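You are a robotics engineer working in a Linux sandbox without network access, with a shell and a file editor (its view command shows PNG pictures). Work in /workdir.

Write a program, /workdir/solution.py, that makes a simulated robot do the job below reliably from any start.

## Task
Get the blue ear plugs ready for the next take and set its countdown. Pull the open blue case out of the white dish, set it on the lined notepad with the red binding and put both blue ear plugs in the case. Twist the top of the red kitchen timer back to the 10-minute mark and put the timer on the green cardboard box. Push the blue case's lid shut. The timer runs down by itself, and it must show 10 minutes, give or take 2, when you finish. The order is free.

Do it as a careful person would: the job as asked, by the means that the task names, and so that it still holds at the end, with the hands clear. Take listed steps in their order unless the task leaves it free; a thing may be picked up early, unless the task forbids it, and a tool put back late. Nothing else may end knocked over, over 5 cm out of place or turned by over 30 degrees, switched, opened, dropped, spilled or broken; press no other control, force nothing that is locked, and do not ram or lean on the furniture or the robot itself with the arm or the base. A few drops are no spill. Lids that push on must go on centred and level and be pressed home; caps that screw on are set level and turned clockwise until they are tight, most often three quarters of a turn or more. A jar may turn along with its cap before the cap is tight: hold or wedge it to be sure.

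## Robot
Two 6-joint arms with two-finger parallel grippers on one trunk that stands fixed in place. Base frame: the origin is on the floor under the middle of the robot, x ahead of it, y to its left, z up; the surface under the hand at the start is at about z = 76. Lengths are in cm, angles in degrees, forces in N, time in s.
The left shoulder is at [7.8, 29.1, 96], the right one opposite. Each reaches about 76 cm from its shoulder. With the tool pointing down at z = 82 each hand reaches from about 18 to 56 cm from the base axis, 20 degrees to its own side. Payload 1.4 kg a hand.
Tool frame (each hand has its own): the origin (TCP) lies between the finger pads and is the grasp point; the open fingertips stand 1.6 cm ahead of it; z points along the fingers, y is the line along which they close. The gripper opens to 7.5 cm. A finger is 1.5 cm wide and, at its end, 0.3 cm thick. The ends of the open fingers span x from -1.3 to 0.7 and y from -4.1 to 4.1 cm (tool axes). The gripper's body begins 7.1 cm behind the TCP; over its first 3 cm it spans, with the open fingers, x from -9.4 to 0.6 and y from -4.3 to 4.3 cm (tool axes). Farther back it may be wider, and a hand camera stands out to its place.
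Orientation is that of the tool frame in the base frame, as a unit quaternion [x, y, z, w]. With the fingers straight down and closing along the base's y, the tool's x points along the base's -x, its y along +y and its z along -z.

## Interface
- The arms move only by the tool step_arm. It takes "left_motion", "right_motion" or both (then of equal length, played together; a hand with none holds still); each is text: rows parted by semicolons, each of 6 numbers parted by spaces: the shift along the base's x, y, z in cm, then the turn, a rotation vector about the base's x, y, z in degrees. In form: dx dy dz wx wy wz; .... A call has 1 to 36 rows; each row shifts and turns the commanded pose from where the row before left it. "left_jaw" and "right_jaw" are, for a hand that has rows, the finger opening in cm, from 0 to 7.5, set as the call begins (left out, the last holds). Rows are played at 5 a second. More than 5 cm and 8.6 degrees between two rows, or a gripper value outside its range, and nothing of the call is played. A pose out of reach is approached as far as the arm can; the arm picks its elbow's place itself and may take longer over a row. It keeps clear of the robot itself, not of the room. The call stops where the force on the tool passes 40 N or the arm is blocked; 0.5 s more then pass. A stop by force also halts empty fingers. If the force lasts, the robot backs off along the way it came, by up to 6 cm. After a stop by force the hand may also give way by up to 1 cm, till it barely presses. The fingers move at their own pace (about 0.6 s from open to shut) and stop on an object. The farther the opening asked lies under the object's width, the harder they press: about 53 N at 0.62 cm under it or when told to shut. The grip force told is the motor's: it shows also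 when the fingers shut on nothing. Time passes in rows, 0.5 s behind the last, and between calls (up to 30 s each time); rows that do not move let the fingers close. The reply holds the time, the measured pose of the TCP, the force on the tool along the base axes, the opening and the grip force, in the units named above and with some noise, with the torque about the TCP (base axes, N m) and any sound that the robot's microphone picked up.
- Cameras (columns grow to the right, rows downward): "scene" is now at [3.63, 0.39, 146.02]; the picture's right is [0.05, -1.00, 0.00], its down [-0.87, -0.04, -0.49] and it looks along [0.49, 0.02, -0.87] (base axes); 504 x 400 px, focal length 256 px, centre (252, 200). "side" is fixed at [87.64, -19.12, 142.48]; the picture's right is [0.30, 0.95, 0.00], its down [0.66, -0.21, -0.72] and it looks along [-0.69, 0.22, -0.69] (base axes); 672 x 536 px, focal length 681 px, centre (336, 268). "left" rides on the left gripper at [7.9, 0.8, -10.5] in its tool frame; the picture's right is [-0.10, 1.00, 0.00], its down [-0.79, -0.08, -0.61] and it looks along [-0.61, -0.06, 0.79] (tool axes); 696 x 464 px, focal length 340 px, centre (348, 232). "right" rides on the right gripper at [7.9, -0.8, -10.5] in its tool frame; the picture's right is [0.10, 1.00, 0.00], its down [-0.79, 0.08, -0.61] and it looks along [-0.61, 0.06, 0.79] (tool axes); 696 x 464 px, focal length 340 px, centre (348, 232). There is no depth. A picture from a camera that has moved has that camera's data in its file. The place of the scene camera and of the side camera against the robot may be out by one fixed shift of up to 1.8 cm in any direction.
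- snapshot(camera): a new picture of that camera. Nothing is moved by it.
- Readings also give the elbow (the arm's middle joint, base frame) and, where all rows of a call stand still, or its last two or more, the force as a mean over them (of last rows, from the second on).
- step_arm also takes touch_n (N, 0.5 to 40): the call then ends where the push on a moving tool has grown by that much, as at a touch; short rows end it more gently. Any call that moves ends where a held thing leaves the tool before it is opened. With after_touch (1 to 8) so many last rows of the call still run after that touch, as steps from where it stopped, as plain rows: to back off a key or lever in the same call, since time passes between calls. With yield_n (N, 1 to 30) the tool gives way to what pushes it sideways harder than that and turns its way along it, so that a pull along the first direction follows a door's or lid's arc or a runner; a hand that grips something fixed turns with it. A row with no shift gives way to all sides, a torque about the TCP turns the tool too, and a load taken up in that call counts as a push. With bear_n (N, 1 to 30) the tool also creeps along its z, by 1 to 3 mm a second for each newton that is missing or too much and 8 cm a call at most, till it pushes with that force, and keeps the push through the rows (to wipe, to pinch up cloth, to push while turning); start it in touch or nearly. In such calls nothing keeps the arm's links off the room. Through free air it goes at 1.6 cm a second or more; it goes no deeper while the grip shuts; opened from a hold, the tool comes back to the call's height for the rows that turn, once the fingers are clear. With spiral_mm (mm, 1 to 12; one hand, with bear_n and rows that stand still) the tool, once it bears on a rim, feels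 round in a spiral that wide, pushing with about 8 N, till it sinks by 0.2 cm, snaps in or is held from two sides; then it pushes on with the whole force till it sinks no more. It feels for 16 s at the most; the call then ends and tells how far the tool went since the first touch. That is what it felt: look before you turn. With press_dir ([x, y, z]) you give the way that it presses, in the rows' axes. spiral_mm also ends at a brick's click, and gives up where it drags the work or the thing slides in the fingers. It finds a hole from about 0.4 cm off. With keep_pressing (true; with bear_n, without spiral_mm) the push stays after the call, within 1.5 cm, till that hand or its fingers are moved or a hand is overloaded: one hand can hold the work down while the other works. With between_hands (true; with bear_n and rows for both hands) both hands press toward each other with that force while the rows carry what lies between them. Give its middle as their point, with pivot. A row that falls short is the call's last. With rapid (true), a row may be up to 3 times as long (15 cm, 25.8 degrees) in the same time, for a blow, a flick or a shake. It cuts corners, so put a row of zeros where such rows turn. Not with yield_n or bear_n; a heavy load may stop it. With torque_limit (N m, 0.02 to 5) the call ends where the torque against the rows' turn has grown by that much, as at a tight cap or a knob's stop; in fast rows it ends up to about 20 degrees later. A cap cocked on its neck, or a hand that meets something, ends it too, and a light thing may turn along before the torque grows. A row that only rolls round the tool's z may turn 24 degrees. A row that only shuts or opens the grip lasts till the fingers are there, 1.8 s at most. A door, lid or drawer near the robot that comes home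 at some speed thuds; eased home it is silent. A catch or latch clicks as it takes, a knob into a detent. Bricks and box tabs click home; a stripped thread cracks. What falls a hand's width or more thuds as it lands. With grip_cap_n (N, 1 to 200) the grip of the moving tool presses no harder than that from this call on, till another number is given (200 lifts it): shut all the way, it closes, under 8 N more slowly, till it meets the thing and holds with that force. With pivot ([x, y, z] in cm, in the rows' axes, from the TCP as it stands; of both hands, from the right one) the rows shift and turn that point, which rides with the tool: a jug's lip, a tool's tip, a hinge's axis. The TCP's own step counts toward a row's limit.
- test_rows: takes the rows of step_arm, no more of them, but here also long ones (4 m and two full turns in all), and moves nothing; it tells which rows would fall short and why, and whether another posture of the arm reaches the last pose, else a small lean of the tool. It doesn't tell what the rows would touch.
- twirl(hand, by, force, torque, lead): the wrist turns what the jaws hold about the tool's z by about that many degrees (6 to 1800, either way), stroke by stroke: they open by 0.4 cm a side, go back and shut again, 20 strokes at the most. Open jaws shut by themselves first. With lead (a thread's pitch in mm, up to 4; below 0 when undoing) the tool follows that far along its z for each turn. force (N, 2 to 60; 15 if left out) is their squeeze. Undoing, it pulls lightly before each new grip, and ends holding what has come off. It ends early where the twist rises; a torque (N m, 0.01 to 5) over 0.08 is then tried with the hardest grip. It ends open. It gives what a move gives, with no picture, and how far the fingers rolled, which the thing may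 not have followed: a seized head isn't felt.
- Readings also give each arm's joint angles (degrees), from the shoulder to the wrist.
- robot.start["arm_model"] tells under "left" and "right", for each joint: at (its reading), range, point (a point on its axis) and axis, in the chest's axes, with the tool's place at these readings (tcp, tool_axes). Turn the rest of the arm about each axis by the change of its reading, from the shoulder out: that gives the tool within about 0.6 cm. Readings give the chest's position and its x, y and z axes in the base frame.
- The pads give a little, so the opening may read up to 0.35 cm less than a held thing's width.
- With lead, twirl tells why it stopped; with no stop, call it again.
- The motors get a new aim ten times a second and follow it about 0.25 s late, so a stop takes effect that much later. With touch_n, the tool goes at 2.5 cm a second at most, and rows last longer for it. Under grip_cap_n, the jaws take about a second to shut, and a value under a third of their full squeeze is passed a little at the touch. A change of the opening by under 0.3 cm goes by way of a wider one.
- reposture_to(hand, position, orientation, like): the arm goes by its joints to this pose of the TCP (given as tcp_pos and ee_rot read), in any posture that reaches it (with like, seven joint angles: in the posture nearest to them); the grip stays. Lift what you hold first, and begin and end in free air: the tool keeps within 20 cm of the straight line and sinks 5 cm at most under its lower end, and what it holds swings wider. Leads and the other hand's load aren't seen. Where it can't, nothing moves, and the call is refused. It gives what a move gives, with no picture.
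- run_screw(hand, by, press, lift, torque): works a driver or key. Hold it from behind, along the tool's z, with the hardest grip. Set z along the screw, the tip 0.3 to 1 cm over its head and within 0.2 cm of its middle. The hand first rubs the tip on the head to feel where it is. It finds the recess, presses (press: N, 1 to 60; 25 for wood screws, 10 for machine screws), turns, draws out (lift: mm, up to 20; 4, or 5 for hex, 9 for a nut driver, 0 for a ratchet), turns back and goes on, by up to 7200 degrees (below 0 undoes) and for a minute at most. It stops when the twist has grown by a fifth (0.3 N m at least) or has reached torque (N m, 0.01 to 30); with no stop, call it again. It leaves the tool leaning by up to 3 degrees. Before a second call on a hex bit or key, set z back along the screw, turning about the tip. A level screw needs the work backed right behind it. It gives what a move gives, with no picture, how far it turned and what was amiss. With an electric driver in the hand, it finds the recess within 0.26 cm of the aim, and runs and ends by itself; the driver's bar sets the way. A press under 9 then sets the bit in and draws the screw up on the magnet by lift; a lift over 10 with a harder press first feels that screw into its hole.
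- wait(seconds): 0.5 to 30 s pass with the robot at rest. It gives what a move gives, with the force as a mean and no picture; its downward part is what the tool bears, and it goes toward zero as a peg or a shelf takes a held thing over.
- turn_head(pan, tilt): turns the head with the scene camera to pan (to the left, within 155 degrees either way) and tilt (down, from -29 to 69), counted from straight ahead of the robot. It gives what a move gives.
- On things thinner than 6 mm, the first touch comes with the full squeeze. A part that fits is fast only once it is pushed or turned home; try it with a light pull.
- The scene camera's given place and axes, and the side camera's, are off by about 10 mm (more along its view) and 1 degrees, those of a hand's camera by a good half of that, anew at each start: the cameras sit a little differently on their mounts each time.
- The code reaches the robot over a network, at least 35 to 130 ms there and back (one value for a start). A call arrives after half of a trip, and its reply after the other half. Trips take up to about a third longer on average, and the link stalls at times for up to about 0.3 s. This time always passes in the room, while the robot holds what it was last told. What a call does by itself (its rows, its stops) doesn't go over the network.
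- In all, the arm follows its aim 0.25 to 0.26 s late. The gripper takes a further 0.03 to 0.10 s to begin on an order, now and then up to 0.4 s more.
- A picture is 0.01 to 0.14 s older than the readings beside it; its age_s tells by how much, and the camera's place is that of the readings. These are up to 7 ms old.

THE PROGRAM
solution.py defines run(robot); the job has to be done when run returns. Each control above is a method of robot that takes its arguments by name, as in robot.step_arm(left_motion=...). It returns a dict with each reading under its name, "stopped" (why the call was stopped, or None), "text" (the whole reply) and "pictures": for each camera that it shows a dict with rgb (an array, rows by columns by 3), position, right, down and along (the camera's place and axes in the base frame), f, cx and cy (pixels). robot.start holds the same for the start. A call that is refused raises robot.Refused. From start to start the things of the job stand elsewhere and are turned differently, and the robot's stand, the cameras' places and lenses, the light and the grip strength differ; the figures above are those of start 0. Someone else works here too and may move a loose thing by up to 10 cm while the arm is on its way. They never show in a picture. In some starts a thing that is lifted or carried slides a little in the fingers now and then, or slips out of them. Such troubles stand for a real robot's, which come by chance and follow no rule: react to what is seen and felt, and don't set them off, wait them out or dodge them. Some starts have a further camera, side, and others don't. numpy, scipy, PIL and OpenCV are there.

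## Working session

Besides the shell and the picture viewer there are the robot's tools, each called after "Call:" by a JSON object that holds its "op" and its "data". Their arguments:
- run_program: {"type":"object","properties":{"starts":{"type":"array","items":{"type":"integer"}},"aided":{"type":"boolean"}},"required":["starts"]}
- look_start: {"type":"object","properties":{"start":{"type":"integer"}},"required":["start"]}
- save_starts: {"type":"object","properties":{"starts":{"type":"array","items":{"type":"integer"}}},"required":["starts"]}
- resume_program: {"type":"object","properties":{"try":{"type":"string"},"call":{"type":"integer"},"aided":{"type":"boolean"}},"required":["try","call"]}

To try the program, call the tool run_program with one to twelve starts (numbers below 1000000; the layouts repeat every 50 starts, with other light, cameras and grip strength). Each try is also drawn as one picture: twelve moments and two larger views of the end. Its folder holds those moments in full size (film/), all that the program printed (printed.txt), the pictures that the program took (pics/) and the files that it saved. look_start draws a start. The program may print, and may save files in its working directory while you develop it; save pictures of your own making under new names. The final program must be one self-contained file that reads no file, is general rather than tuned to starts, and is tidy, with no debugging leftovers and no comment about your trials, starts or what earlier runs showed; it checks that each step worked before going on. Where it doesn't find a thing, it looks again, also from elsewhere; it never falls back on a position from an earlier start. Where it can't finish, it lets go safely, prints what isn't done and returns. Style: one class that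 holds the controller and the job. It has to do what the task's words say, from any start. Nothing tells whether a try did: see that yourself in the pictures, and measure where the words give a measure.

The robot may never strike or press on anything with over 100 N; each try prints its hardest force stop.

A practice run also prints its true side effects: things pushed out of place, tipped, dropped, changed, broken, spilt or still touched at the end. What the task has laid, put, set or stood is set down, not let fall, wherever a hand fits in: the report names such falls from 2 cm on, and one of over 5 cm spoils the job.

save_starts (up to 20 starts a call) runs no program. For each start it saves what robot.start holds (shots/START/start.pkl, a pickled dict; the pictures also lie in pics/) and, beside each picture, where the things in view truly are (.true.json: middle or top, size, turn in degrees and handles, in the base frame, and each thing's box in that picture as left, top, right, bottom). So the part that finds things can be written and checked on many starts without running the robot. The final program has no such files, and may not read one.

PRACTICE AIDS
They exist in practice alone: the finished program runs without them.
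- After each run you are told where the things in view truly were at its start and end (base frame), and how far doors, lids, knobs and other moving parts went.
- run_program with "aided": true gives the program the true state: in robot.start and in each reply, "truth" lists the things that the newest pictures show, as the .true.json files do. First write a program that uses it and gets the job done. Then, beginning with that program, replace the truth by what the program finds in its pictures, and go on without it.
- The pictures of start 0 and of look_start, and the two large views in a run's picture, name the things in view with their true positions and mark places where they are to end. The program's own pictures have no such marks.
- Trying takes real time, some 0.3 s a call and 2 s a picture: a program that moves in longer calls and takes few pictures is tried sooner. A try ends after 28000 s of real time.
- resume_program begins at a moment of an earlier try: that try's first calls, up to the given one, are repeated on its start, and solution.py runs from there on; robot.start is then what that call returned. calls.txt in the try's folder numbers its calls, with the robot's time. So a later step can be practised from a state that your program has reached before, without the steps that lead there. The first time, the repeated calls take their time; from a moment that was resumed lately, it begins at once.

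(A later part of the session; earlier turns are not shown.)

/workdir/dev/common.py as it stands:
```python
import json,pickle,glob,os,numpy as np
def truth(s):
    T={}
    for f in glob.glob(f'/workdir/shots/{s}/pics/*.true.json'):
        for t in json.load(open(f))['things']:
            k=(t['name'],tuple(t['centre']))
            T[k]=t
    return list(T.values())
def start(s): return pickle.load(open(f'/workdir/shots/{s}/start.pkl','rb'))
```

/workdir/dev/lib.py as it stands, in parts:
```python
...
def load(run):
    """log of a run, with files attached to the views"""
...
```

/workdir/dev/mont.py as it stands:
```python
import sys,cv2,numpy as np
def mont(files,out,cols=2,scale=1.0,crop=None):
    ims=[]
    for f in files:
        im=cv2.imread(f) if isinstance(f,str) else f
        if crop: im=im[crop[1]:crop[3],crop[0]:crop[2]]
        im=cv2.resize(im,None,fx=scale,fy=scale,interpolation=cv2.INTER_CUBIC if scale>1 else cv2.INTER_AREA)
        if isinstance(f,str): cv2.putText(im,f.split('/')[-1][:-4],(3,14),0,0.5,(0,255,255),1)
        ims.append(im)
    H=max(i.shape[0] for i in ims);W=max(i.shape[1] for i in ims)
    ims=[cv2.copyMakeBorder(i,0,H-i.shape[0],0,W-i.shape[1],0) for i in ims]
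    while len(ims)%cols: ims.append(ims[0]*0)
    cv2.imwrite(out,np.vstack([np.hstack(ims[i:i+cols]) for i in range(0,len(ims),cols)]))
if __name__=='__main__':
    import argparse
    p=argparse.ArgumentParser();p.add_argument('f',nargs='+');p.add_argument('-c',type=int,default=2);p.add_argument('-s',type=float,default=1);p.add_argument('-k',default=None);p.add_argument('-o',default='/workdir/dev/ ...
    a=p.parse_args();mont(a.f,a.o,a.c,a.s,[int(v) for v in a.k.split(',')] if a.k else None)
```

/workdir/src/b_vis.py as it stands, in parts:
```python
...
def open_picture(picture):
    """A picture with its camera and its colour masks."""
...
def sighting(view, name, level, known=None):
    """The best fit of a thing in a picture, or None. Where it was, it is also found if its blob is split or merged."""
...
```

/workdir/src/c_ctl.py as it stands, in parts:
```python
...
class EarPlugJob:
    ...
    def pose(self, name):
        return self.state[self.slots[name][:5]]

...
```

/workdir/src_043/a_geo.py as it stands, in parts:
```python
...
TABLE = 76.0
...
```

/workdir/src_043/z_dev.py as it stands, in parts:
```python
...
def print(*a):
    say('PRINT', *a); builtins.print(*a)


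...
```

Call:
{"op": "run_program", "data": {"starts": [1041,1103,1107,1110,1113,1118,1122,1125,1130,1134,1137,1146]}}

```text
start 1041: the program ran to its end; ended at 203 s after 165 calls; force stops 0; side effects: none; picture: runs/043_start1041/film.png
truly, at the start (base frame, cm): ear plug case middle [60.0, 14.0, 77.6], turned -90.0 degrees; test log pad middle [44.4, 14.8, 76.3], turned -6.0 degrees; two-flange ear plug middle [27.1, 10.1, 76.6], turned -33.0 degrees; two-flange ear plug middle [32.1, -6.8, 76.6], turned -177.0 degrees; dial middle [46.0, -10.0, 80.8], turned to 104.2 degrees (shut 0.0, open 355.0); kitchen timer middle [46.0, -10.0, 77.7], turned -90.0 degrees; large ear plug box middle [58.0, -23.0, 77.3], turned -169.0 degrees; ear plug case lid middle [56.7, 14.0, 80.1], turned to 120.0 degrees (shut 0.0, open 170.0); drying dish middle [60.0, 14.0, 77.2], turned -90.0 degrees
truly, at the end (base frame, cm): ear plug case middle [44.5, 14.5, 77.5], turned -111.0 degrees; test log pad middle [44.4, 14.8, 76.3], turned -6.0 degrees; two-flange ear plug middle [44.4, 13.9, 77.4], turned -27.0 degrees; two-flange ear plug middle [44.5, 15.1, 77.4], turned 146.0 degrees; dial middle [57.6, -23.1, 83.4], turned to 59.7 degrees (shut 0.0, open 355.0); kitchen timer middle [57.6, -23.1, 80.3], turned -90.0 degrees; large ear plug box middle [58.1, -23.0, 77.3], turned -169.0 degrees; ear plug case lid middle [44.6, 14.5, 78.7], turned to -0.0 degrees (shut 0.0, open 170.0); mobile phone middle [55.3, -45.5, 108.4], turned -112.0 degrees; table tripod middle [60.1, -37.8, 94.2], turned -90.0 degrees; pocket camera middle [60.0, -40.1, 109.4], turned -112.0 degrees; camera head middle [60.3, -39.6, 114.6], turned to -0.0 degrees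 (shut -45.0, open 45.0); camera swivel arm middle [60.6, -38.5, 114.3], turned to -0.0 degrees (shut -90.0, open 90.0); demonstration ear block middle [56.5, 68.4, 78.1], turned -90.0 degrees
truly, parts that move: dial turns from 0 (shut) to 355 (open) degrees: 104.2 at the start, 59.7 to 104.2 on the way, 59.7 at the end; ear plug case lid turns from 0 (shut) to 170 (open) degrees: 120 at the start, -0 to 120.3 on the way, -0 at the end; camera swivel arm turns from -90 (shut) to 90 (open) degrees: -0 at the start, -0 to -0 on the way, -0 at the end; camera head turns from -45 (shut) to 45 (open) degrees: -0 at the start, -0 to -0 on the way, -0 at the end; right mouse button slides from 0 (shut) to 1 (open) mm: -0 at the start, -0 to -0 on the way, -0 at the end; ear plug case lid turns from 0 (shut) to 170 (open) degrees: 120 at the start, 120 to 120 on the way, 120 at the end; ear plug case lid turns from 0 (shut) to 170 (open) degrees: 26 at the start, 26 to 26 on the way, 26 at the end; ear plug case lid turns from 0 (shut) to 170 (open) degrees: 120 at the start, 120 to 120 on the way, 120 at the end
Done; the timer shows 10.0 minutes.

start 1103: the program ran to its end; ended at 236 s after 172 calls; force stops 0; side effects: none; picture: runs/043_start1103/film.png
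truly, at the start (base frame, cm): ear plug case middle [55.0, 14.0, 77.6], turned -90.0 degrees; test log pad middle [40.1, 2.4, 76.3], turned -87.0 degrees; two-flange ear plug middle [35.6, 22.0, 76.5], turned -85.0 degrees; two-flange ear plug middle [28.7, -7.5, 76.6], turned -10.0 degrees; dial middle [41.0, -10.0, 80.8], turned to 104.2 degrees (shut 0.0, open 355.0); kitchen timer middle [41.0, -10.0, 77.7], turned -90.0 degrees; large ear plug box middle [66.4, -6.9, 77.3], turned -84.0 degrees; ear plug case lid middle [51.7, 14.0, 80.1], turned to 120.0 degrees (shut 0.0, open 170.0); drying dish middle [55.0, 14.0, 77.2], turned -90.0 degrees; table tripod middle [55.1, -37.8, 94.2], turned -90.0 degrees; pocket camera middle [55.0, -40.1, 109.4], turned -112.0 degrees; camera swivel arm middle [55.6, -38.5, 114.3], turned to -0.0 degrees (shut -90.0, open 90.0); mobile phone middle [50.3, -45.5, 108.4], turned -112.0 degrees; camera head middle [55.3, -39.6, 114.6], turned to -0.0 degrees (shut -45.0, open 45.0); camera cable middle [66.4, -33.1, 89.2]; right mouse button middle [69.8, -20.4, 78.5], slid to -0.0 (shut 0.0, open 0.1)
truly, at the end (base frame, cm): ear plug case middle [40.1, 2.2, 77.5], turned -136.0 degrees; test log pad middle [40.1, 2.4, 76.3], turned -87.0 degrees; two-flange ear plug middle [39.9, 1.7, 77.4], turned -50.0 degrees; two-flange ear plug middle [40.7, 2.6, 77.4], turned 124.0 degrees; dial middle [66.3, -6.9, 83.4], turned to 58.1 degrees (shut 0.0, open 355.0); kitchen timer middle [66.3, -6.9, 80.3], turned -80.0 degrees; large ear plug box middle [66.4, -6.9, 77.3], turned -84.0 degrees; ear plug case lid middle [40.2, 2.2, 78.7], turned to -0.0 degrees (shut 0.0, open 170.0); mobile phone middle [50.3, -45.5, 108.4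], turned -112.0 degrees; table tripod middle [55.1, -37.8, 94.2], turned -90.0 degrees; pocket camera middle [55.0, -40.1, 109.4], turned -112.0 degrees; camera head middle [55.3, -39.6, 114.6], turned to -0.0 degrees (shut -45.0, open 45.0); camera swivel arm middle [55.6, -38.5, 114.3], turned to -0.0 degrees (shut -90.0, open 90.0); demonstration ear block middle [51.5, 68.4, 78.1], turned -90.0 degrees; camera cable middle [66.4, -33.1, 89.2]
truly, parts that move: dial turns from 0 (shut) to 355 (open) degrees: 104.2 at the start, 58.1 to 104.2 on the way, 58.1 at the end; ear plug case lid turns from 0 (shut) to 170 (open) degrees: 120 at the start, -0 to 120.2 on the way, -0 at the end; camera swivel arm turns from -90 (shut) to 90 (open) degrees: -0 at the start, -0 to -0 on the way, -0 at the end; camera head turns from -45 (shut) to 45 (open) degrees: -0 at the start, -0 to -0 on the way, -0 at the end; right mouse button slides from 0 (shut) to 1 (open) mm: -0 at the start, -0 to -0 on the way, -0 at the end; ear plug case lid turns from 0 (shut) to 170 (open) degrees: 120 at the start, 120 to 120 on the way, 120 at the end; ear plug case lid turns from 0 (shut) to 170 (open) degrees: 26 at the start, 26 to 26 on the way, 26 at the end; ear plug case lid turns from 0 (shut) to 170 (open) degrees: 120 at the start, 120 to 120 on the way, 120 at the end
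Setback: the timer is no longer where it was
Done; the timer shows 9.7 minutes.

start 1107: the program ran to its end; ended at 214 s after 165 calls; force stops 0; side effects: none; picture: runs/043_start1107/film.png
truly, at the start (base frame, cm): ear plug case middle [53.7, 17.0, 77.6], turned -45.0 degrees; test log pad middle [35.2, 12.6, 76.3], turned 114.0 degrees; two-flange ear plug middle [42.7, -3.3, 76.6], turned 158.0 degrees; two-flange ear plug middle [35.5, -13.2, 76.6], turned 2.0 degrees; dial middle [60.8, -9.9, 80.8], turned to 104.1 degrees (shut 0.0, open 355.0); kitchen timer middle [60.8, -9.9, 77.7], turned -45.0 degrees; large ear plug box middle [64.9, 1.7, 77.3], turned -147.0 degrees; ear plug case lid middle [51.4, 14.6, 80.1], turned to 120.0 degrees (shut 0.0, open 170.0); demonstration ear block middle [12.8, 53.0, 78.1], turned -45.0 degrees; drying dish middle [53.7, 17.0, 77.2], turned -45.0 degrees
truly, at the end (base frame, cm): ear plug case middle [35.1, 12.0, 77.5], turned -121.0 degrees; test log pad middle [35.2, 12.6, 76.3], turned 114.0 degrees; two-flange ear plug middle [35.0, 12.9, 77.4], turned -178.0 degrees; two-flange ear plug middle [35.2, 11.2, 77.4], turned 0.0 degrees; dial middle [64.8, 1.6, 83.4], turned to 57.8 degrees (shut 0.0, open 355.0); kitchen timer middle [64.8, 1.6, 80.3], turned -25.0 degrees; large ear plug box middle [64.9, 1.7, 77.3], turned -147.0 degrees; ear plug case lid middle [35.1, 12.0, 78.7], turned to -0.0 degrees (shut 0.0, open 170.0); demonstration ear block middle [12.8, 53.0, 78.1], turned -45.0 degrees
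truly, parts that move: dial turns from 0 (shut) to 355 (open) degrees: 104.1 at the start, 57.8 to 104.1 on the way, 57.8 at the end; ear plug case lid turns from 0 (shut) to 170 (open) degrees: 120 at the start, -0 to 120.3 on the way, -0 at the end; right mouse button slides from 0 (shut) to 1 (open) mm: -0 at the start, -0 to -0 on the way, -0 at the end; left mouse button slides from 0 (shut) to 1 (open) mm: -0 at the start, -0 to -0 on the way, -0 at the end; mouse wheel turns from 0 (shut) to 360 (open) degrees: -0 at the start, -0 to -0 on the way, -0 at the end; ear plug case lid turns from 0 (shut) to 170 (open) degrees: 120 at the start, 120 to 120 on the way, 120 at the end; ear plug case lid turns from 0 (shut) to 170 (open) degrees: 26 at the start, 26 to 26 on the way, 26 at the end; ear plug case lid turns from 0 (shut) to 170 (open) degrees: -0 at the start, -0 to -0 on the way, -0 at the end
Done; the timer shows 9.7 minutes.

start 1110: the program ran to its end; ended at 198 s after 173 calls; force stops 0; side effects: none; picture: runs/043_start1110/film.png
truly, at the start (base frame, cm): ear plug case middle [55.0, 14.0, 77.6], turned -90.0 degrees; test log pad middle [29.9, 18.6, 76.3], turned -11.0 degrees; two-flange ear plug middle [39.9, 23.8, 76.6], turned 19.0 degrees; two-flange ear plug middle [28.8, 5.1, 76.6], turned 165.0 degrees; dial middle [41.0, -10.0, 80.8], turned to 104.2 degrees (shut 0.0, open 355.0); kitchen timer middle [41.0, -10.0, 77.7], turned -90.0 degrees; large ear plug box middle [57.6, -21.6, 77.3], turned -73.0 degrees; ear plug case lid middle [51.7, 14.0, 80.1], turned to 120.0 degrees (shut 0.0, open 170.0); drying dish middle [55.0, 14.0, 77.2], turned -90.0 degrees; table tripod middle [55.1, -37.8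, 94.2], turned -90.0 degrees; pocket camera middle [55.0, -40.1, 109.4], turned -112.0 degrees; camera swivel arm middle [55.6, -38.5, 114.3], turned to -0.0 degrees (shut -90.0, open 90.0); mobile phone middle [50.3, -45.5, 108.4], turned -112.0 degrees; camera head middle [55.3, -39.6, 114.6], turned to -0.0 degrees (shut -45.0, open 45.0); camera cable middle [66.4, -33.1, 89.2]; right mouse button middle [69.8, -20.4, 78.5], slid to -0.0 (shut 0.0, open 0.1)
truly, at the end (base frame, cm): ear plug case middle [31.1, 21.6, 77.5], turned -96.0 degrees; test log pad middle [29.9, 18.6, 76.3], turned -11.0 degrees; two-flange ear plug middle [30.9, 21.0, 77.4], turned -4.0 degrees; two-flange ear plug middle [30.9, 22.1, 77.4], turned -152.0 degrees; dial middle [57.3, -21.8, 83.4], turned to 58.2 degrees (shut 0.0, open 355.0); kitchen timer middle [57.3, -21.8, 80.3], turned -94.0 degrees; large ear plug box middle [57.6, -21.6, 77.3], turned -73.0 degrees; ear plug case lid middle [31.1, 21.6, 78.7], turned to -0.0 degrees (shut 0.0, open 170.0); mobile phone middle [50.3, -45.5, 108.4], turned -112.0 degrees; table tripod middle [55.1, -37.8, 94.2], turned -90.0 degrees; pocket camera middle [55.0, -40.1, 109.4], turned -112.0 degrees; camera head middle [55.3, -39.6, 114.6], turned to -0.0 degrees (shut -45.0, open 45.0); camera swivel arm middle [55.6, -38.5, 114.3], turned to -0.0 degrees (shut -90.0, open 90.0); demonstration ear block middle [51.5, 68.4, 78.1], turned -90.0 degrees
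truly, parts that move: dial turns from 0 (shut) to 355 (open) degrees: 104.2 at the start, 58.2 to 104.2 on the way, 58.2 at the end; ear plug case lid turns from 0 (shut) to 170 (open) degrees: 120 at the start, -0 to 120.2 on the way, -0 at the end; camera swivel arm turns from -90 (shut) to 90 (open) degrees: -0 at the start, -0 to -0 on the way, -0 at the end; camera head turns from -45 (shut) to 45 (open) degrees: -0 at the start, -0 to -0 on the way, -0 at the end; right mouse button slides from 0 (shut) to 1 (open) mm: -0 at the start, -0 to -0 on the way, -0 at the end; ear plug case lid turns from 0 (shut) to 170 (open) degrees: 120 at the start, 120 to 120 on the way, 120 at the end; ear plug case lid turns from 0 (shut) to 170 (open) degrees: 26 at the start, 26 to 26 on the way, 26 at the end; ear plug case lid turns from 0 (shut) to 170 (open) degrees: 120 at the start, 120 to 120 on the way, 120 at the end
Setback: the timer is no longer where it was
Done; the timer shows 9.7 minutes.

start 1113: the program ran to its end; ended at 199 s after 160 calls; force stops 0; side effects: none; picture: runs/043_start1113/film.png
truly, at the start (base frame, cm): ear plug case middle [60.0, 14.0, 77.6], turned -90.0 degrees; test log pad middle [42.3, 3.7, 76.3], turned 2.0 degrees; two-flange ear plug middle [42.2, 19.6, 76.6], turned 62.0 degrees; two-flange ear plug middle [36.4, 15.0, 76.6], turned -96.0 degrees; dial middle [46.0, -10.0, 80.8], turned to 104.2 degrees (shut 0.0, open 355.0); kitchen timer middle [46.0, -10.0, 77.7], turned -90.0 degrees; large ear plug box middle [65.3, -14.6, 77.3], turned -34.0 degrees; ear plug case lid middle [56.7, 14.0, 80.1], turned to 120.0 degrees (shut 0.0, open 170.0); drying dish middle [60.0, 14.0, 77.2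], turned -90.0 degrees; table tripod middle [60.1, -37.8, 94.2], turned -90.0 degrees; pocket camera middle [60.0, -40.1, 109.4], turned -112.0 degrees; mobile phone middle [55.3, -45.5, 108.4], turned -112.0 degrees; camera swivel arm middle [60.6, -38.5, 114.3], turned to -0.0 degrees (shut -90.0, open 90.0); camera head middle [60.3, -39.6, 114.6], turned to -0.0 degrees (shut -45.0, open 45.0)
truly, at the end (base frame, cm): ear plug case middle [40.8, 0.2, 77.5], turned -124.0 degrees; test log pad middle [42.3, 3.7, 76.3], turned 2.0 degrees; two-flange ear plug middle [41.5, 0.5, 77.4], turned -57.0 degrees; two-flange ear plug middle [40.4, 0.1, 77.4], turned 121.0 degrees; dial middle [65.3, -14.8, 83.4], turned to 58.7 degrees (shut 0.0, open 355.0); kitchen timer middle [65.3, -14.8, 80.3], turned -90.0 degrees; large ear plug box middle [65.3, -14.6, 77.3], turned -34.0 degrees; ear plug case lid middle [40.8, 0.2, 78.7], turned to -0.0 degrees (shut 0.0, open 170.0); mobile phone middle [55.3, -45.5, 108.4], turned -112.0 degrees; table tripod middle [60.1, -37.8, 94.2], turned -90.0 degrees; pocket camera middle [60.0, -40.1, 109.4], turned -112.0 degrees; camera head middle [60.3, -39.6, 114.6], turned to -0.0 degrees (shut -45.0, open 45.0); camera swivel arm middle [60.6, -38.5, 114.3], turned to -0.0 degrees (shut -90.0, open 90.0); demonstration ear block middle [56.5, 68.4, 78.1], turned -90.0 degrees
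truly, parts that move: dial turns from 0 (shut) to 355 (open) degrees: 104.2 at the start, 58.7 to 104.2 on the way, 58.7 at the end; ear plug case lid turns from 0 (shut) to 170 (open) degrees: 120 at the start, -0 to 120.2 on the way, -0 at the end; camera swivel arm turns from -90 (shut) to 90 (open) degrees: -0 at the start, -0 to -0 on the way, -0 at the end; camera head turns from -45 (shut) to 45 (open) degrees: -0 at the start, -0 to -0 on the way, -0 at the end; ear plug case lid turns from 0 (shut) to 170 (open) degrees: 120 at the start, 120 to 120 on the way, 120 at the end; ear plug case lid turns from 0 (shut) to 170 (open) degrees: 26 at the start, 26 to 26 on the way, 26 at the end; right mouse button slides from 0 (shut) to 1 (open) mm: -0 at the start, -0 to -0 on the way, -0 at the end; ear plug case lid turns from 0 (shut) to 170 (open) degrees: 120 at the start, 120 to 120 on the way, 120 at the end
Done; the timer shows 9.8 minutes.

start 1118: the program ran to its end; ended at 205 s after 161 calls; force stops 0; side effects: none; picture: runs/043_start1118/film.png
truly, at the start (base frame, cm): ear plug case middle [60.0, 9.0, 77.6], turned -90.0 degrees; test log pad middle [44.5, 5.4, 76.3], turned 5.0 degrees; two-flange ear plug middle [34.2, 22.4, 76.6], turned -39.0 degrees; two-flange ear plug middle [26.1, -8.9, 76.6], turned 171.0 degrees; dial middle [46.0, -15.0, 80.8], turned to 104.2 degrees (shut 0.0, open 355.0); kitchen timer middle [46.0, -15.0, 77.7], turned -90.0 degrees; large ear plug box middle [64.5, -9.6, 77.3], turned -25.0 degrees; ear plug case lid middle [56.7, 9.0, 80.1], turned to 120.0 degrees (shut 0.0, open 170.0); drying dish middle [60.0, 9.0, 77.2], turned -90.0 degrees
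truly, at the end (base frame, cm): ear plug case middle [42.2, 7.1, 77.5], turned -126.0 degrees; test log pad middle [44.5, 5.4, 76.3], turned 5.0 degrees; two-flange ear plug middle [42.4, 7.6, 77.4], turned -39.0 degrees; two-flange ear plug middle [41.7, 6.4, 77.4], turned 148.0 degrees; dial middle [64.5, -9.7, 83.4], turned to 59.6 degrees (shut 0.0, open 355.0); kitchen timer middle [64.5, -9.7, 80.3], turned -80.0 degrees; large ear plug box middle [64.5, -9.6, 77.3], turned -25.0 degrees; ear plug case lid middle [42.2, 7.0, 78.7], turned to -0.0 degrees (shut 0.0, open 170.0); mobile phone middle [55.3, -50.5, 108.4], turned -112.0 degrees; table tripod middle [60.1, -42.8, 94.2], turned -90.0 degrees; pocket camera middle [60.0, -45.1, 109.4], turned -112.0 degrees; camera head middle [60.3, -44.6, 114.6], turned to -0.0 degrees (shut -45.0, open 45.0); camera swivel arm middle [60.6, -43.5, 114.3], turned to -0.0 degrees (shut -90.0, open 90.0); demonstration ear block middle [56.5, 63.4, 78.1], turned -90.0 degrees
truly, parts that move: dial turns from 0 (shut) to 355 (open) degrees: 104.2 at the start, 59.6 to 104.2 on the way, 59.6 at the end; ear plug case lid turns from 0 (shut) to 170 (open) degrees: 120 at the start, -0 to 120.2 on the way, -0 at the end; camera head turns from -45 (shut) to 45 (open) degrees: -0 at the start, -0 to -0 on the way, -0 at the end; camera swivel arm turns from -90 (shut) to 90 (open) degrees: -0 at the start, -0 to -0 on the way, -0 at the end; ear plug case lid turns from 0 (shut) to 170 (open) degrees: 120 at the start, 120 to 120 on the way, 120 at the end; right mouse button slides from 0 (shut) to 1 (open) mm: -0 at the start, -0 to -0 on the way, -0 at the end; ear plug case lid turns from 0 (shut) to 170 (open)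 degrees: 26 at the start, 26 to 26 on the way, 26 at the end; ear plug case lid turns from 0 (shut) to 170 (open) degrees: 120 at the start, 120 to 120 on the way, 120 at the end
Done; the timer shows 10.0 minutes.

start 1122: the program ran to its end; ended at 168 s after 138 calls; force stops 0; side effects: none; picture: runs/043_start1122/film.png
truly, at the start (base frame, cm): ear plug case middle [50.0, 14.0, 77.6], turned -90.0 degrees; test log pad middle [36.3, 6.3, 76.3], turned 179.0 degrees; two-flange ear plug middle [35.0, 26.0, 76.6], turned 130.0 degrees; two-flange ear plug middle [22.1, 15.2, 76.6], turned 173.0 degrees; dial middle [36.0, -10.0, 80.8], turned to 104.2 degrees (shut 0.0, open 355.0); kitchen timer middle [36.0, -10.0, 77.7], turned -90.0 degrees; large ear plug box middle [51.3, -14.4, 77.3], turned -167.0 degrees; ear plug case lid middle [46.7, 14.0, 80.1], turned to 120.0 degrees (shut 0.0, open 170.0); drying dish middle [50.0, 14.0, 77.2], turned -90.0 degrees; table tripod middle [50.1, -37.8, 94.2], turned -90.0 degrees; pocket camera middle [50.0, -40.1, 109.4], turned -112.0 degrees; camera swivel arm middle [50.6, -38.5, 114.3], turned to -0.0 degrees (shut -90.0, open 90.0); camera head middle [50.3, -39.6, 114.6], turned to -0.0 degrees (shut -45.0, open 45.0); right mouse button middle [64.8, -20.4, 78.5], slid to -0.0 (shut 0.0, open 0.1); camera cable middle [61.4, -33.1, 89.2]
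truly, at the end (base frame, cm): ear plug case middle [36.7, 7.0, 77.5], turned -126.0 degrees; test log pad middle [36.3, 6.3, 76.3], turned 179.0 degrees; two-flange ear plug middle [36.6, 6.9, 77.4], turned 143.0 degrees; two-flange ear plug middle [37.3, 7.7, 77.6], turned 134.0 degrees; dial middle [51.1, -14.7, 83.4], turned to 59.6 degrees (shut 0.0, open 355.0); kitchen timer middle [51.1, -14.7, 80.3], turned -90.0 degrees; large ear plug box middle [51.3, -14.4, 77.3], turned -167.0 degrees; ear plug case lid middle [36.7, 6.9, 78.7], turned to -0.0 degrees (shut 0.0, open 170.0); mobile phone middle [45.3, -45.5, 108.4], turned -112.0 degrees; table tripod middle [50.1, -37.8, 94.2], turned -90.0 degrees; pocket camera middle [50.0, -40.1, 109.4], turned -112.0 degrees; camera head middle [50.3, -39.6, 114.6], turned to -0.0 degrees (shut -45.0, open 45.0); camera swivel arm middle [50.6, -38.5, 114.3], turned to -0.0 degrees (shut -90.0, open 90.0); demonstration ear block middle [46.5, 68.4, 78.1], turned -90.0 degrees; camera cable middle [61.4, -33.1, 89.2]; laptop lid middle [70.4, -44.8, 96.6], turned to 113.5 degrees (shut 0.0, open 135.0)
truly, parts that move: dial turns from 0 (shut) to 355 (open) degrees: 104.2 at the start, 59.6 to 104.2 on the way, 59.6 at the end; ear plug case lid turns from 0 (shut) to 170 (open) degrees: 120 at the start, -0 to 120.3 on the way, -0 at the end; camera swivel arm turns from -90 (shut) to 90 (open) degrees: -0 at the start, -0 to -0 on the way, -0 at the end; camera head turns from -45 (shut) to 45 (open) degrees: -0 at the start, -0 to -0 on the way, -0 at the end; right mouse button slides from 0 (shut) to 1 (open) mm: -0 at the start, -0 to -0 on the way, -0 at the end; laptop lid turns from 0 (shut) to 135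 (open) degrees: 113.5 at the start, 113.5 to 113.5 on the way, 113.5 at the end; ear plug case lid turns from 0 (shut) to 170 (open) degrees: 120 at the start, 120 to 120 on the way, 120 at the end; ear plug case lid turns from 0 (shut) to 170 (open) degrees: 26 at the start, 26 to 26 on the way, 26 at the end
Done; the timer shows 10.0 minutes.

start 1125: the program ran to its end; ended at 219 s after 176 calls; force stops 0; side effects: none; picture: runs/043_start1125/film.png
truly, at the start (base frame, cm): ear plug case middle [50.0, 9.0, 77.6], turned -90.0 degrees; test log pad middle [35.1, 4.5, 76.3], turned -7.0 degrees; two-flange ear plug middle [21.8, 7.4, 76.6], turned -17.0 degrees; two-flange ear plug middle [25.5, 4.2, 76.6], turned 6.0 degrees; dial middle [36.0, -15.0, 80.8], turned to 104.2 degrees (shut 0.0, open 355.0); kitchen timer middle [36.0, -15.0, 77.7], turned -90.0 degrees; large ear plug box middle [56.2, -10.2, 77.3], turned 95.0 degrees; ear plug case lid middle [46.7, 9.0, 80.1], turned to 120.0 degrees (shut 0.0, open 170.0); drying dish middle [50.0, 9.0, 77.2], turned -90.0 degrees; table tripod middle [50.1, -42.8, 94.2], turned -90.0 degrees; pocket camera middle [50.0, -45.1, 109.4], turned -112.0 degrees; camera swivel arm middle [50.6, -43.5, 114.3], turned to -0.0 degrees (shut -90.0, open 90.0); camera head middle [50.3, -44.6, 114.6], turned to -0.0 degrees (shut -45.0, open 45.0); mobile phone middle [45.3, -50.5, 108.4], turned -112.0 degrees; camera cable middle [61.4, -38.1, 89.2]; right mouse button middle [64.8, -25.4, 78.5], slid to -0.0 (shut 0.0, open 0.1)
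truly, at the end (base frame, cm): ear plug case middle [37.5, 7.2, 77.5], turned -142.0 degrees; test log pad middle [35.1, 4.5, 76.3], turned -7.0 degrees; two-flange ear plug middle [37.0, 7.2, 77.6], turned -56.0 degrees; two-flange ear plug middle [38.0, 7.5, 77.4], turned -47.0 degrees; dial middle [55.8, -10.2, 83.4], turned to 60.6 degrees (shut 0.0, open 355.0); kitchen timer middle [55.8, -10.2, 80.3], turned -85.0 degrees; large ear plug box middle [56.2, -10.2, 77.3], turned 95.0 degrees; ear plug case lid middle [37.6, 7.2, 78.7], turned to -0.0 degrees (shut 0.0, open 170.0); mobile phone middle [45.3, -50.5, 108.4], turned -112.0 degrees; table tripod middle [50.1, -42.8, 94.2], turned -90.0 degrees; pocket camera middle [50.0, -45.1, 109.4], turned -112.0 degrees; camera head middle [50.3, -44.6, 114.6], turned to -0.0 degrees (shut -45.0, open 45.0); camera swivel arm middle [50.6, -43.5, 114.3], turned to -0.0 degrees (shut -90.0, open 90.0); demonstration ear block middle [46.5, 63.4, 78.1], turned -90.0 degrees; camera cable middle [61.4, -38.1, 89.2]; laptop lid middle [70.3, -49.8, 96.6], turned to 113.5 degrees (shut 0.0, open 135.0)
truly, parts that move: dial turns from 0 (shut) to 355 (open) degrees: 104.2 at the start, 60.6 to 104.2 on the way, 60.6 at the end; ear plug case lid turns from 0 (shut) to 170 (open) degrees: 120 at the start, -0 to 120.2 on the way, -0 at the end; camera swivel arm turns from -90 (shut) to 90 (open) degrees: -0 at the start, -0 to -0 on the way, -0 at the end; camera head turns from -45 (shut) to 45 (open) degrees: -0 at the start, -0 to -0 on the way, -0 at the end; right mouse button slides from 0 (shut) to 1 (open) mm: -0 at the start, -0 to -0 on the way, -0 at the end; mouse wheel turns from 0 (shut) to 360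 (open) degrees: -0 at the start, -0 to -0 on the way, -0 at the end; laptop lid turns from 0 (shut) to 135 (open) degrees: 113.5 at the start, 113.5 to 113.5 on the way, 113.5 at the end; ear plug case lid turns from 0 (shut) to 170 (open) degrees: 120 at the start, 120 to 120 on the way, 120 at the end
Setback: the timer is no longer where it was
Done; the timer shows 10.1 minutes.

start 1130: the program ran to its end; ended at 189 s after 160 calls; force stops 0; side effects: none; picture: runs/043_start1130/film.png
truly, at the start (base frame, cm): ear plug case middle [55.0, 4.0, 77.6], turned -90.0 degrees; test log pad middle [40.7, 2.7, 76.3], turned 0.0 degrees; two-flange ear plug middle [36.3, 16.2, 76.5], turned -129.0 degrees; two-flange ear plug middle [24.6, -2.1, 76.6], turned -18.0 degrees; dial middle [41.0, -20.0, 80.8], turned to 104.2 degrees (shut 0.0, open 355.0); kitchen timer middle [41.0, -20.0, 77.7], turned -90.0 degrees; large ear plug box middle [50.7, -26.2, 77.3], turned -26.0 degrees; ear plug case lid middle [51.7, 4.0, 80.1], turned to 120.0 degrees (shut 0.0, open 170.0); drying dish middle [55.0, 4.0, 77.2], turned -90.0 degrees; table tripod middle [55.1, -47.7, 94.2], turned -90.0 degrees; pocket camera middle [55.0, -50.1, 109.4], turned -112.0 degrees; camera swivel arm middle [55.6, -48.5, 114.3], turned to -0.0 degrees (shut -90.0, open 90.0); camera head middle [55.3, -49.5, 114.6], turned to -0.0 degrees (shut -45.0, open 45.0); mobile phone middle [50.3, -55.4, 108.4], turned -112.0 degrees; camera cable middle [66.4, -43.1, 89.2]; right mouse button middle [69.8, -30.4, 78.5], slid to -0.0 (shut 0.0, open 0.1)
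truly, at the end (base frame, cm): ear plug case middle [41.5, 1.3, 77.5], turned -131.0 degrees; test log pad middle [40.7, 2.7, 76.3], turned 0.0 degrees; two-flange ear plug middle [41.2, 1.2, 77.4], turned 133.0 degrees; two-flange ear plug middle [41.9, 1.7, 77.4], turned -38.0 degrees; dial middle [50.4, -26.2, 83.4], turned to 60.0 degrees (shut 0.0, open 355.0); kitchen timer middle [50.4, -26.2, 80.3], turned -100.0 degrees; large ear plug box middle [50.7, -26.2, 77.3], turned -26.0 degrees; ear plug case lid middle [41.6, 1.3, 78.7], turned to -0.0 degrees (shut 0.0, open 170.0); mobile phone middle [50.3, -55.4, 108.4], turned -112.0 degrees; table tripod middle [55.1, -47.7, 94.2], turned -90.0 degrees; pocket camera middle [55.0, -50.1, 109.4], turned -112.0 degrees; camera head middle [55.3, -49.5, 114.6], turned to -0.0 degrees (shut -45.0, open 45.0); camera swivel arm middle [55.6, -48.5, 114.3], turned to -0.0 degrees (shut -90.0, open 90.0); demonstration ear block middle [51.5, 58.4, 78.1], turned -90.0 degrees; camera cable middle [66.4, -43.1, 89.2]
truly, parts that move: dial turns from 0 (shut) to 355 (open) degrees: 104.2 at the start, 60 to 104.2 on the way, 60 at the end; ear plug case lid turns from 0 (shut) to 170 (open) degrees: 120 at the start, -0 to 120.2 on the way, -0 at the end; camera swivel arm turns from -90 (shut) to 90 (open) degrees: -0 at the start, -0 to -0 on the way, -0 at the end; camera head turns from -45 (shut) to 45 (open) degrees: -0 at the start, -0 to -0 on the way, -0 at the end; right mouse button slides from 0 (shut) to 1 (open) mm: -0 at the start, -0 to -0 on the way, -0 at the end; mouse wheel turns from 0 (shut) to 360 (open) degrees: -0 at the start, -0 to -0 on the way, -0 at the end; ear plug case lid turns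 from 0 (shut) to 170 (open) degrees: 120 at the start, 120 to 120 on the way, 120 at the end; ear plug case lid turns from 0 (shut) to 170 (open) degrees: 26 at the start, 26 to 26 on the way, 26 at the end
Done; the timer shows 10.1 minutes.

start 1134: the program ran to its end; ended at 190 s after 155 calls; force stops 0; side effects: none; picture: runs/043_start1134/film.png
truly, at the start (base frame, cm): ear plug case middle [60.0, 14.0, 77.6], turned -90.0 degrees; test log pad middle [44.4, 11.8, 76.3], turned -90.0 degrees; two-flange ear plug middle [34.5, 23.1, 76.6], turned 63.0 degrees; two-flange ear plug middle [39.5, 3.6, 76.6], turned 123.0 degrees; dial middle [46.0, -10.0, 80.8], turned to 104.2 degrees (shut 0.0, open 355.0); kitchen timer middle [46.0, -10.0, 77.7], turned -90.0 degrees; large ear plug box middle [61.9, -11.2, 77.3], turned -106.0 degrees; ear plug case lid middle [56.7, 14.0, 80.1], turned to 120.0 degrees (shut 0.0, open 170.0); drying dish middle [60.0, 14.0, 77.2], turned -90.0 degrees
truly, at the end (base frame, cm): ear plug case middle [46.3, 13.9, 77.5], turned -112.0 degrees; test log pad middle [44.4, 11.8, 76.3], turned -90.0 degrees; two-flange ear plug middle [46.6, 13.3, 77.4], turned 0.0 degrees; two-flange ear plug middle [46.6, 14.4, 77.4], turned 156.0 degrees; dial middle [62.2, -11.1, 83.4], turned to 56.4 degrees (shut 0.0, open 355.0); kitchen timer middle [62.2, -11.1, 80.3], turned -79.0 degrees; large ear plug box middle [62.0, -11.2, 77.3], turned -105.0 degrees; ear plug case lid middle [46.4, 13.9, 78.7], turned to -0.0 degrees (shut 0.0, open 170.0); mobile phone middle [55.3, -45.5, 108.4], turned -112.0 degrees; table tripod middle [60.1, -37.8, 94.2], turned -90.0 degrees; pocket camera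 middle [60.0, -40.1, 109.4], turned -112.0 degrees; camera head middle [60.3, -39.6, 114.6], turned to -0.0 degrees (shut -45.0, open 45.0); camera swivel arm middle [60.6, -38.5, 114.3], turned to -0.0 degrees (shut -90.0, open 90.0); demonstration ear block middle [56.5, 68.4, 78.1], turned -90.0 degrees
truly, parts that move: dial turns from 0 (shut) to 355 (open) degrees: 104.2 at the start, 56.4 to 104.2 on the way, 56.4 at the end; ear plug case lid turns from 0 (shut) to 170 (open) degrees: 120 at the start, -0 to 120.1 on the way, -0 at the end; camera swivel arm turns from -90 (shut) to 90 (open) degrees: -0 at the start, -0 to -0 on the way, -0 at the end; camera head turns from -45 (shut) to 45 (open) degrees: -0 at the start, -0 to -0 on the way, -0 at the end; ear plug case lid turns from 0 (shut) to 170 (open) degrees: 120 at the start, 120 to 120 on the way, 120 at the end; right mouse button slides from 0 (shut) to 1 (open) mm: -0 at the start, -0 to -0 on the way, -0 at the end; ear plug case lid turns from 0 (shut) to 170 (open) degrees: 26 at the start, 26 to 26 on the way, 26 at the end; ear plug case lid turns from 0 (shut) to 170 (open) degrees: 120 at the start, 120 to 120 on the way, 120 at the end
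Done; the timer shows 9.5 minutes.

start 1137: the program ran to its end; ended at 190 s after 158 calls; force stops 0; side effects: none; picture: runs/043_start1137/film.png
truly, at the start (base frame, cm): ear plug case middle [55.0, 9.0, 77.6], turned -90.0 degrees; test log pad middle [40.7, 4.9, 76.3], turned -4.0 degrees; two-flange ear plug middle [21.7, 17.0, 76.5], turned 32.0 degrees; two-flange ear plug middle [25.4, 10.8, 76.6], turned -65.0 degrees; dial middle [41.0, -15.0, 80.8], turned to 104.2 degrees (shut 0.0, open 355.0); kitchen timer middle [41.0, -15.0, 77.7], turned -90.0 degrees; large ear plug box middle [55.6, -11.9, 77.3], turned 3.0 degrees; ear plug case lid middle [51.7, 9.0, 80.1], turned to 120.0 degrees (shut 0.0, open 170.0); drying dish middle [55.0, 9.0, 77.2], turned -90.0 degrees; table tripod middle [55.1, -42.7, 94.2], turned -90.0 degrees; pocket camera middle [55.0, -45.1, 109.4], turned -112.0 degrees; camera swivel arm middle [55.6, -43.5, 114.3], turned to -0.0 degrees (shut -90.0, open 90.0); camera head middle [55.3, -44.5, 114.6], turned to -0.0 degrees (shut -45.0, open 45.0); mobile phone middle [50.3, -50.4, 108.4], turned -112.0 degrees; camera cable middle [66.4, -38.1, 89.2]
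truly, at the end (base frame, cm): ear plug case middle [42.8, 6.4, 77.5], turned -130.0 degrees; test log pad middle [40.7, 4.9, 76.3], turned -5.0 degrees; two-flange ear plug middle [42.6, 5.8, 77.4], turned -40.0 degrees; two-flange ear plug middle [42.9, 6.8, 77.4], turned -40.0 degrees; dial middle [55.2, -12.1, 83.4], turned to 59.8 degrees (shut 0.0, open 355.0); kitchen timer middle [55.2, -12.1, 80.3], turned -79.0 degrees; large ear plug box middle [55.6, -11.9, 77.3], turned 3.0 degrees; ear plug case lid middle [42.9, 6.4, 78.7], turned to -0.0 degrees (shut 0.0, open 170.0); mobile phone middle [50.3, -50.4, 108.4], turned -112.0 degrees; table tripod middle [55.1, -42.7, 94.2], turned -90.0 degrees; pocket camera middle [55.0, -45.1, 109.4], turned -112.0 degrees; camera head middle [55.3, -44.5, 114.6], turned to -0.0 degrees (shut -45.0, open 45.0); camera swivel arm middle [55.6, -43.5, 114.3], turned to -0.0 degrees (shut -90.0, open 90.0); demonstration ear block middle [51.5, 63.4, 78.1], turned -90.0 degrees; camera cable middle [66.4, -38.1, 89.2]
truly, parts that move: dial turns from 0 (shut) to 355 (open) degrees: 104.2 at the start, 59.8 to 104.2 on the way, 59.8 at the end; ear plug case lid turns from 0 (shut) to 170 (open) degrees: 120 at the start, -0 to 120.3 on the way, -0 at the end; camera swivel arm turns from -90 (shut) to 90 (open) degrees: -0 at the start, -0 to -0 on the way, -0 at the end; camera head turns from -45 (shut) to 45 (open) degrees: -0 at the start, -0 to -0 on the way, -0 at the end; right mouse button slides from 0 (shut) to 1 (open) mm: -0 at the start, -0 to -0 on the way, -0 at the end; ear plug case lid turns from 0 (shut) to 170 (open) degrees: 120 at the start, 120 to 120 on the way, 120 at the end; ear plug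 case lid turns from 0 (shut) to 170 (open) degrees: 26 at the start, 26 to 26 on the way, 26 at the end; ear plug case lid turns from 0 (shut) to 170 (open) degrees: 120 at the start, 120 to 120 on the way, 120 at the end
Done; the timer shows 10.0 minutes.

start 1146: the program ran to its end; ended at 200 s after 163 calls; force stops 0; side effects: none; picture: runs/043_start1146/film.png
truly, at the start (base frame, cm): ear plug case middle [55.0, 9.0, 77.6], turned -90.0 degrees; test log pad middle [39.3, 15.4, 76.3], turned -176.0 degrees; two-flange ear plug middle [25.7, 12.7, 76.6], turned 76.0 degrees; two-flange ear plug middle [39.5, -6.0, 76.5], turned -134.0 degrees; dial middle [41.0, -15.0, 80.8], turned to 104.2 degrees (shut 0.0, open 355.0); kitchen timer middle [41.0, -15.0, 77.7], turned -90.0 degrees; large ear plug box middle [60.2, -24.0, 77.3], turned 117.0 degrees; ear plug case lid middle [51.7, 9.0, 80.1], turned to 120.0 degrees (shut 0.0, open 170.0); drying dish middle [55.0, 9.0, 77.2], turned -90.0 degrees; table tripod middle [55.1, -42.8, 94.2], turned -90.0 degrees; pocket camera middle [55.0, -45.1, 109.4], turned -112.0 degrees; camera swivel arm middle [55.6, -43.5, 114.3], turned to -0.0 degrees (shut -90.0, open 90.0)
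truly, at the end (base frame, cm): ear plug case middle [40.6, 17.8, 77.5], turned -114.0 degrees; test log pad middle [39.3, 15.4, 76.3], turned -176.0 degrees; two-flange ear plug middle [40.6, 17.1, 77.4], turned 159.0 degrees; two-flange ear plug middle [40.9, 18.2, 77.4], turned 159.0 degrees; dial middle [59.6, -24.2, 83.4], turned to 56.2 degrees (shut 0.0, open 355.0); kitchen timer middle [59.6, -24.2, 80.3], turned -89.0 degrees; large ear plug box middle [60.2, -24.0, 77.3], turned 117.0 degrees; ear plug case lid middle [40.7, 17.7, 78.7], turned to -0.0 degrees (shut 0.0, open 170.0); mobile phone middle [50.3, -50.5, 108.4], turned -112.0 degrees; table tripod middle [55.1, -42.8, 94.2], turned -90.0 degrees; pocket camera middle [55.0, -45.1, 109.4], turned -112.0 degrees; camera head middle [55.3, -44.6, 114.6], turned to -0.0 degrees (shut -45.0, open 45.0); camera swivel arm middle [55.6, -43.5, 114.3], turned to -0.0 degrees (shut -90.0, open 90.0); demonstration ear block middle [51.5, 63.4, 78.1], turned -90.0 degrees; camera cable middle [66.4, -38.1, 89.2]
truly, parts that move: dial turns from 0 (shut) to 355 (open) degrees: 104.2 at the start, 56.2 to 104.2 on the way, 56.2 at the end; ear plug case lid turns from 0 (shut) to 170 (open) degrees: 120 at the start, -0 to 120.2 on the way, -0 at the end; camera swivel arm turns from -90 (shut) to 90 (open) degrees: -0 at the start, -0 to -0 on the way, -0 at the end; camera head turns from -45 (shut) to 45 (open) degrees: -0 at the start, -0 to -0 on the way, -0 at the end; right mouse button slides from 0 (shut) to 1 (open) mm: -0 at the start, -0 to -0 on the way, -0 at the end; ear plug case lid turns from 0 (shut) to 170 (open) degrees: 120 at the start, 120 to 120 on the way, 120 at the end;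 ear plug case lid turns from 0 (shut) to 170 (open) degrees: 26 at the start, 26 to 26 on the way, 26 at the end; ear plug case lid turns from 0 (shut) to 170 (open) degrees: 120 at the start, 120 to 120 on the way, 120 at the end
Done; the timer shows 9.4 minutes.
```

View /workdir/runs/043_start1122/film.png

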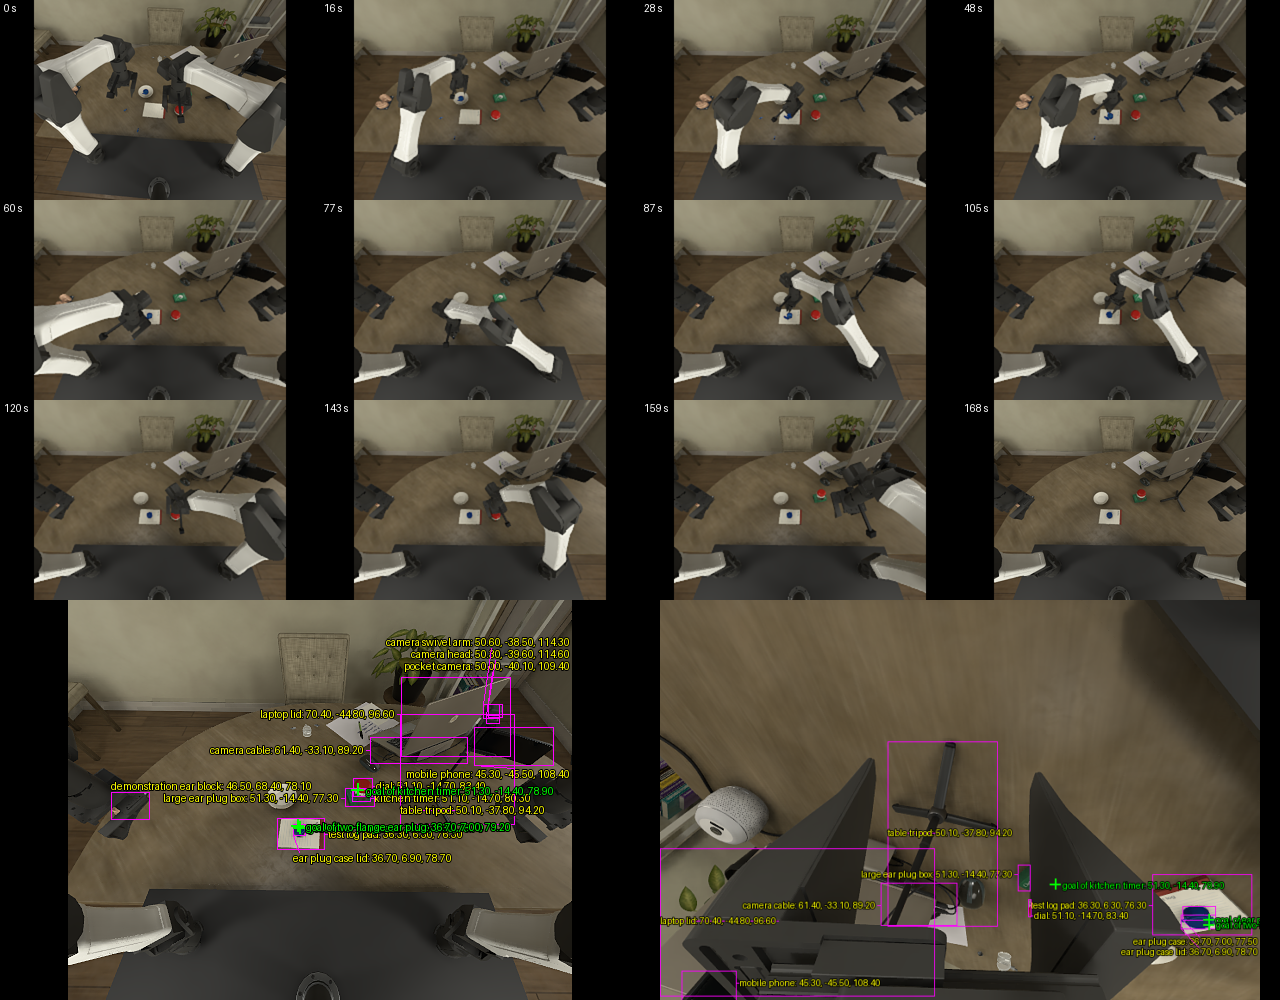

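```bash
cd /workdir; cp solution.py dev/solution_043.py; cat dev/mv2.py; cat dev/moved.py | head -40
```

```text
from lib import *
# mv2.py run name: calls at which a thing's true place changed
L=pickle.load(open(f'/workdir/runs/{sys.argv[1]}/log.pkl','rb')); last=None
for i,c in enumerate(L['calls']):
    for t in c[2].get('truth',[]):
        if t['name']==TN.get(sys.argv[2],sys.argv[2]):
            if last is None or np.linalg.norm(np.subtract(t['centre'],last))>0.15: print(i,'(seen before at',seen if last else None,')',t['centre'],end='; '); last=t['centre']
            seen=i
print()
from lib import *
# moved.py run...: when did things truly move
for r in sys.argv[1:]:
  for d in sorted(glob.glob(f'/workdir/runs/{r}')):
    L=pickle.load(open(d+'/log.pkl','rb')); last={}; o=[]
    for i,c in enumerate(L['calls']):
        for t in c[2].get('truth',[]):
            k={v:k for k,v in TN.items()}.get(t['name'])
            if k in (None,'plug') or (k=='case' and t['centre'][0]>72): continue
            if k in last and apart(last[k][1],t['centre'])>0.8: o.append('#%d-%d %s %s>%s'%(last[k][0],i,k,last[k][1][:2],t['centre']))
            last[k]=(i,t['centre'])
    print(d.split('/')[-1],'; '.join(o))
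```

```bash
cd /workdir/dev; cat > setb.py <<'E'
from lib import *
ims=[]
for r in sys.argv[1:]:
    fs=sorted(glob.glob(f'/workdir/runs/{r}/pics/*.png'))
    sc=[i for i,f in enumerate(fs) if 'scene' in f and '/000_' not in f]
    print(r,[fs[i].split('/')[-1] for i in sc])
    for i in sc:
        p=json.load(open(fs[i][:-3]+'json')); p['rgb']=cv2.imread(fs[i])[...,::-1]; f=sighting(open_picture(p),'timer',TABLE); print('  ',f and f.pose[:2])
    for i in (sc[0],sc[1]-2,sc[1]-1,sc[1]):
        im=cv2.imread(fs[i])
        im=cv2.resize(im[100:280,140:410],(420,280),interpolation=cv2.INTER_CUBIC) if 'scene' in fs[i] else cv2.resize(im,(420,280),interpolation=cv2.INTER_AREA)
        cv2.putText(im,r[9:]+' '+fs[i].split('/')[-1],(3,14),0,0.5,(0,255,255),1); ims.append(im)
mont(ims,'m.png',4)
E
python3 setb.py 043_start1103 043_start1110 043_start1125
```

```text
043_start1103 ['012_scene.png', '149_scene.png', '150_scene.png', '187_scene.png', '202_scene.png']
   [40.56 -9.54]
   [47.69 -9.15]
   [47.7  -9.19]
   None
   [67.84 -6.67]
043_start1110 ['012_scene.png', '164_scene.png', '165_scene.png', '186_scene.png', '201_scene.png']
   [42.01 -8.47]
   [ 44.49 -12.98]
   [ 44.49 -12.98]
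   [ 62.24 -21.98]
   [ 60.68 -21.01]
043_start1125 ['012_scene.png', '153_scene.png', '154_scene.png', '188_scene.png', '203_scene.png']
   [ 35.31 -13.35]
   [ 43.33 -13.76]
   [ 43.3  -13.76]
   None
   [56.48 -8.79]
```

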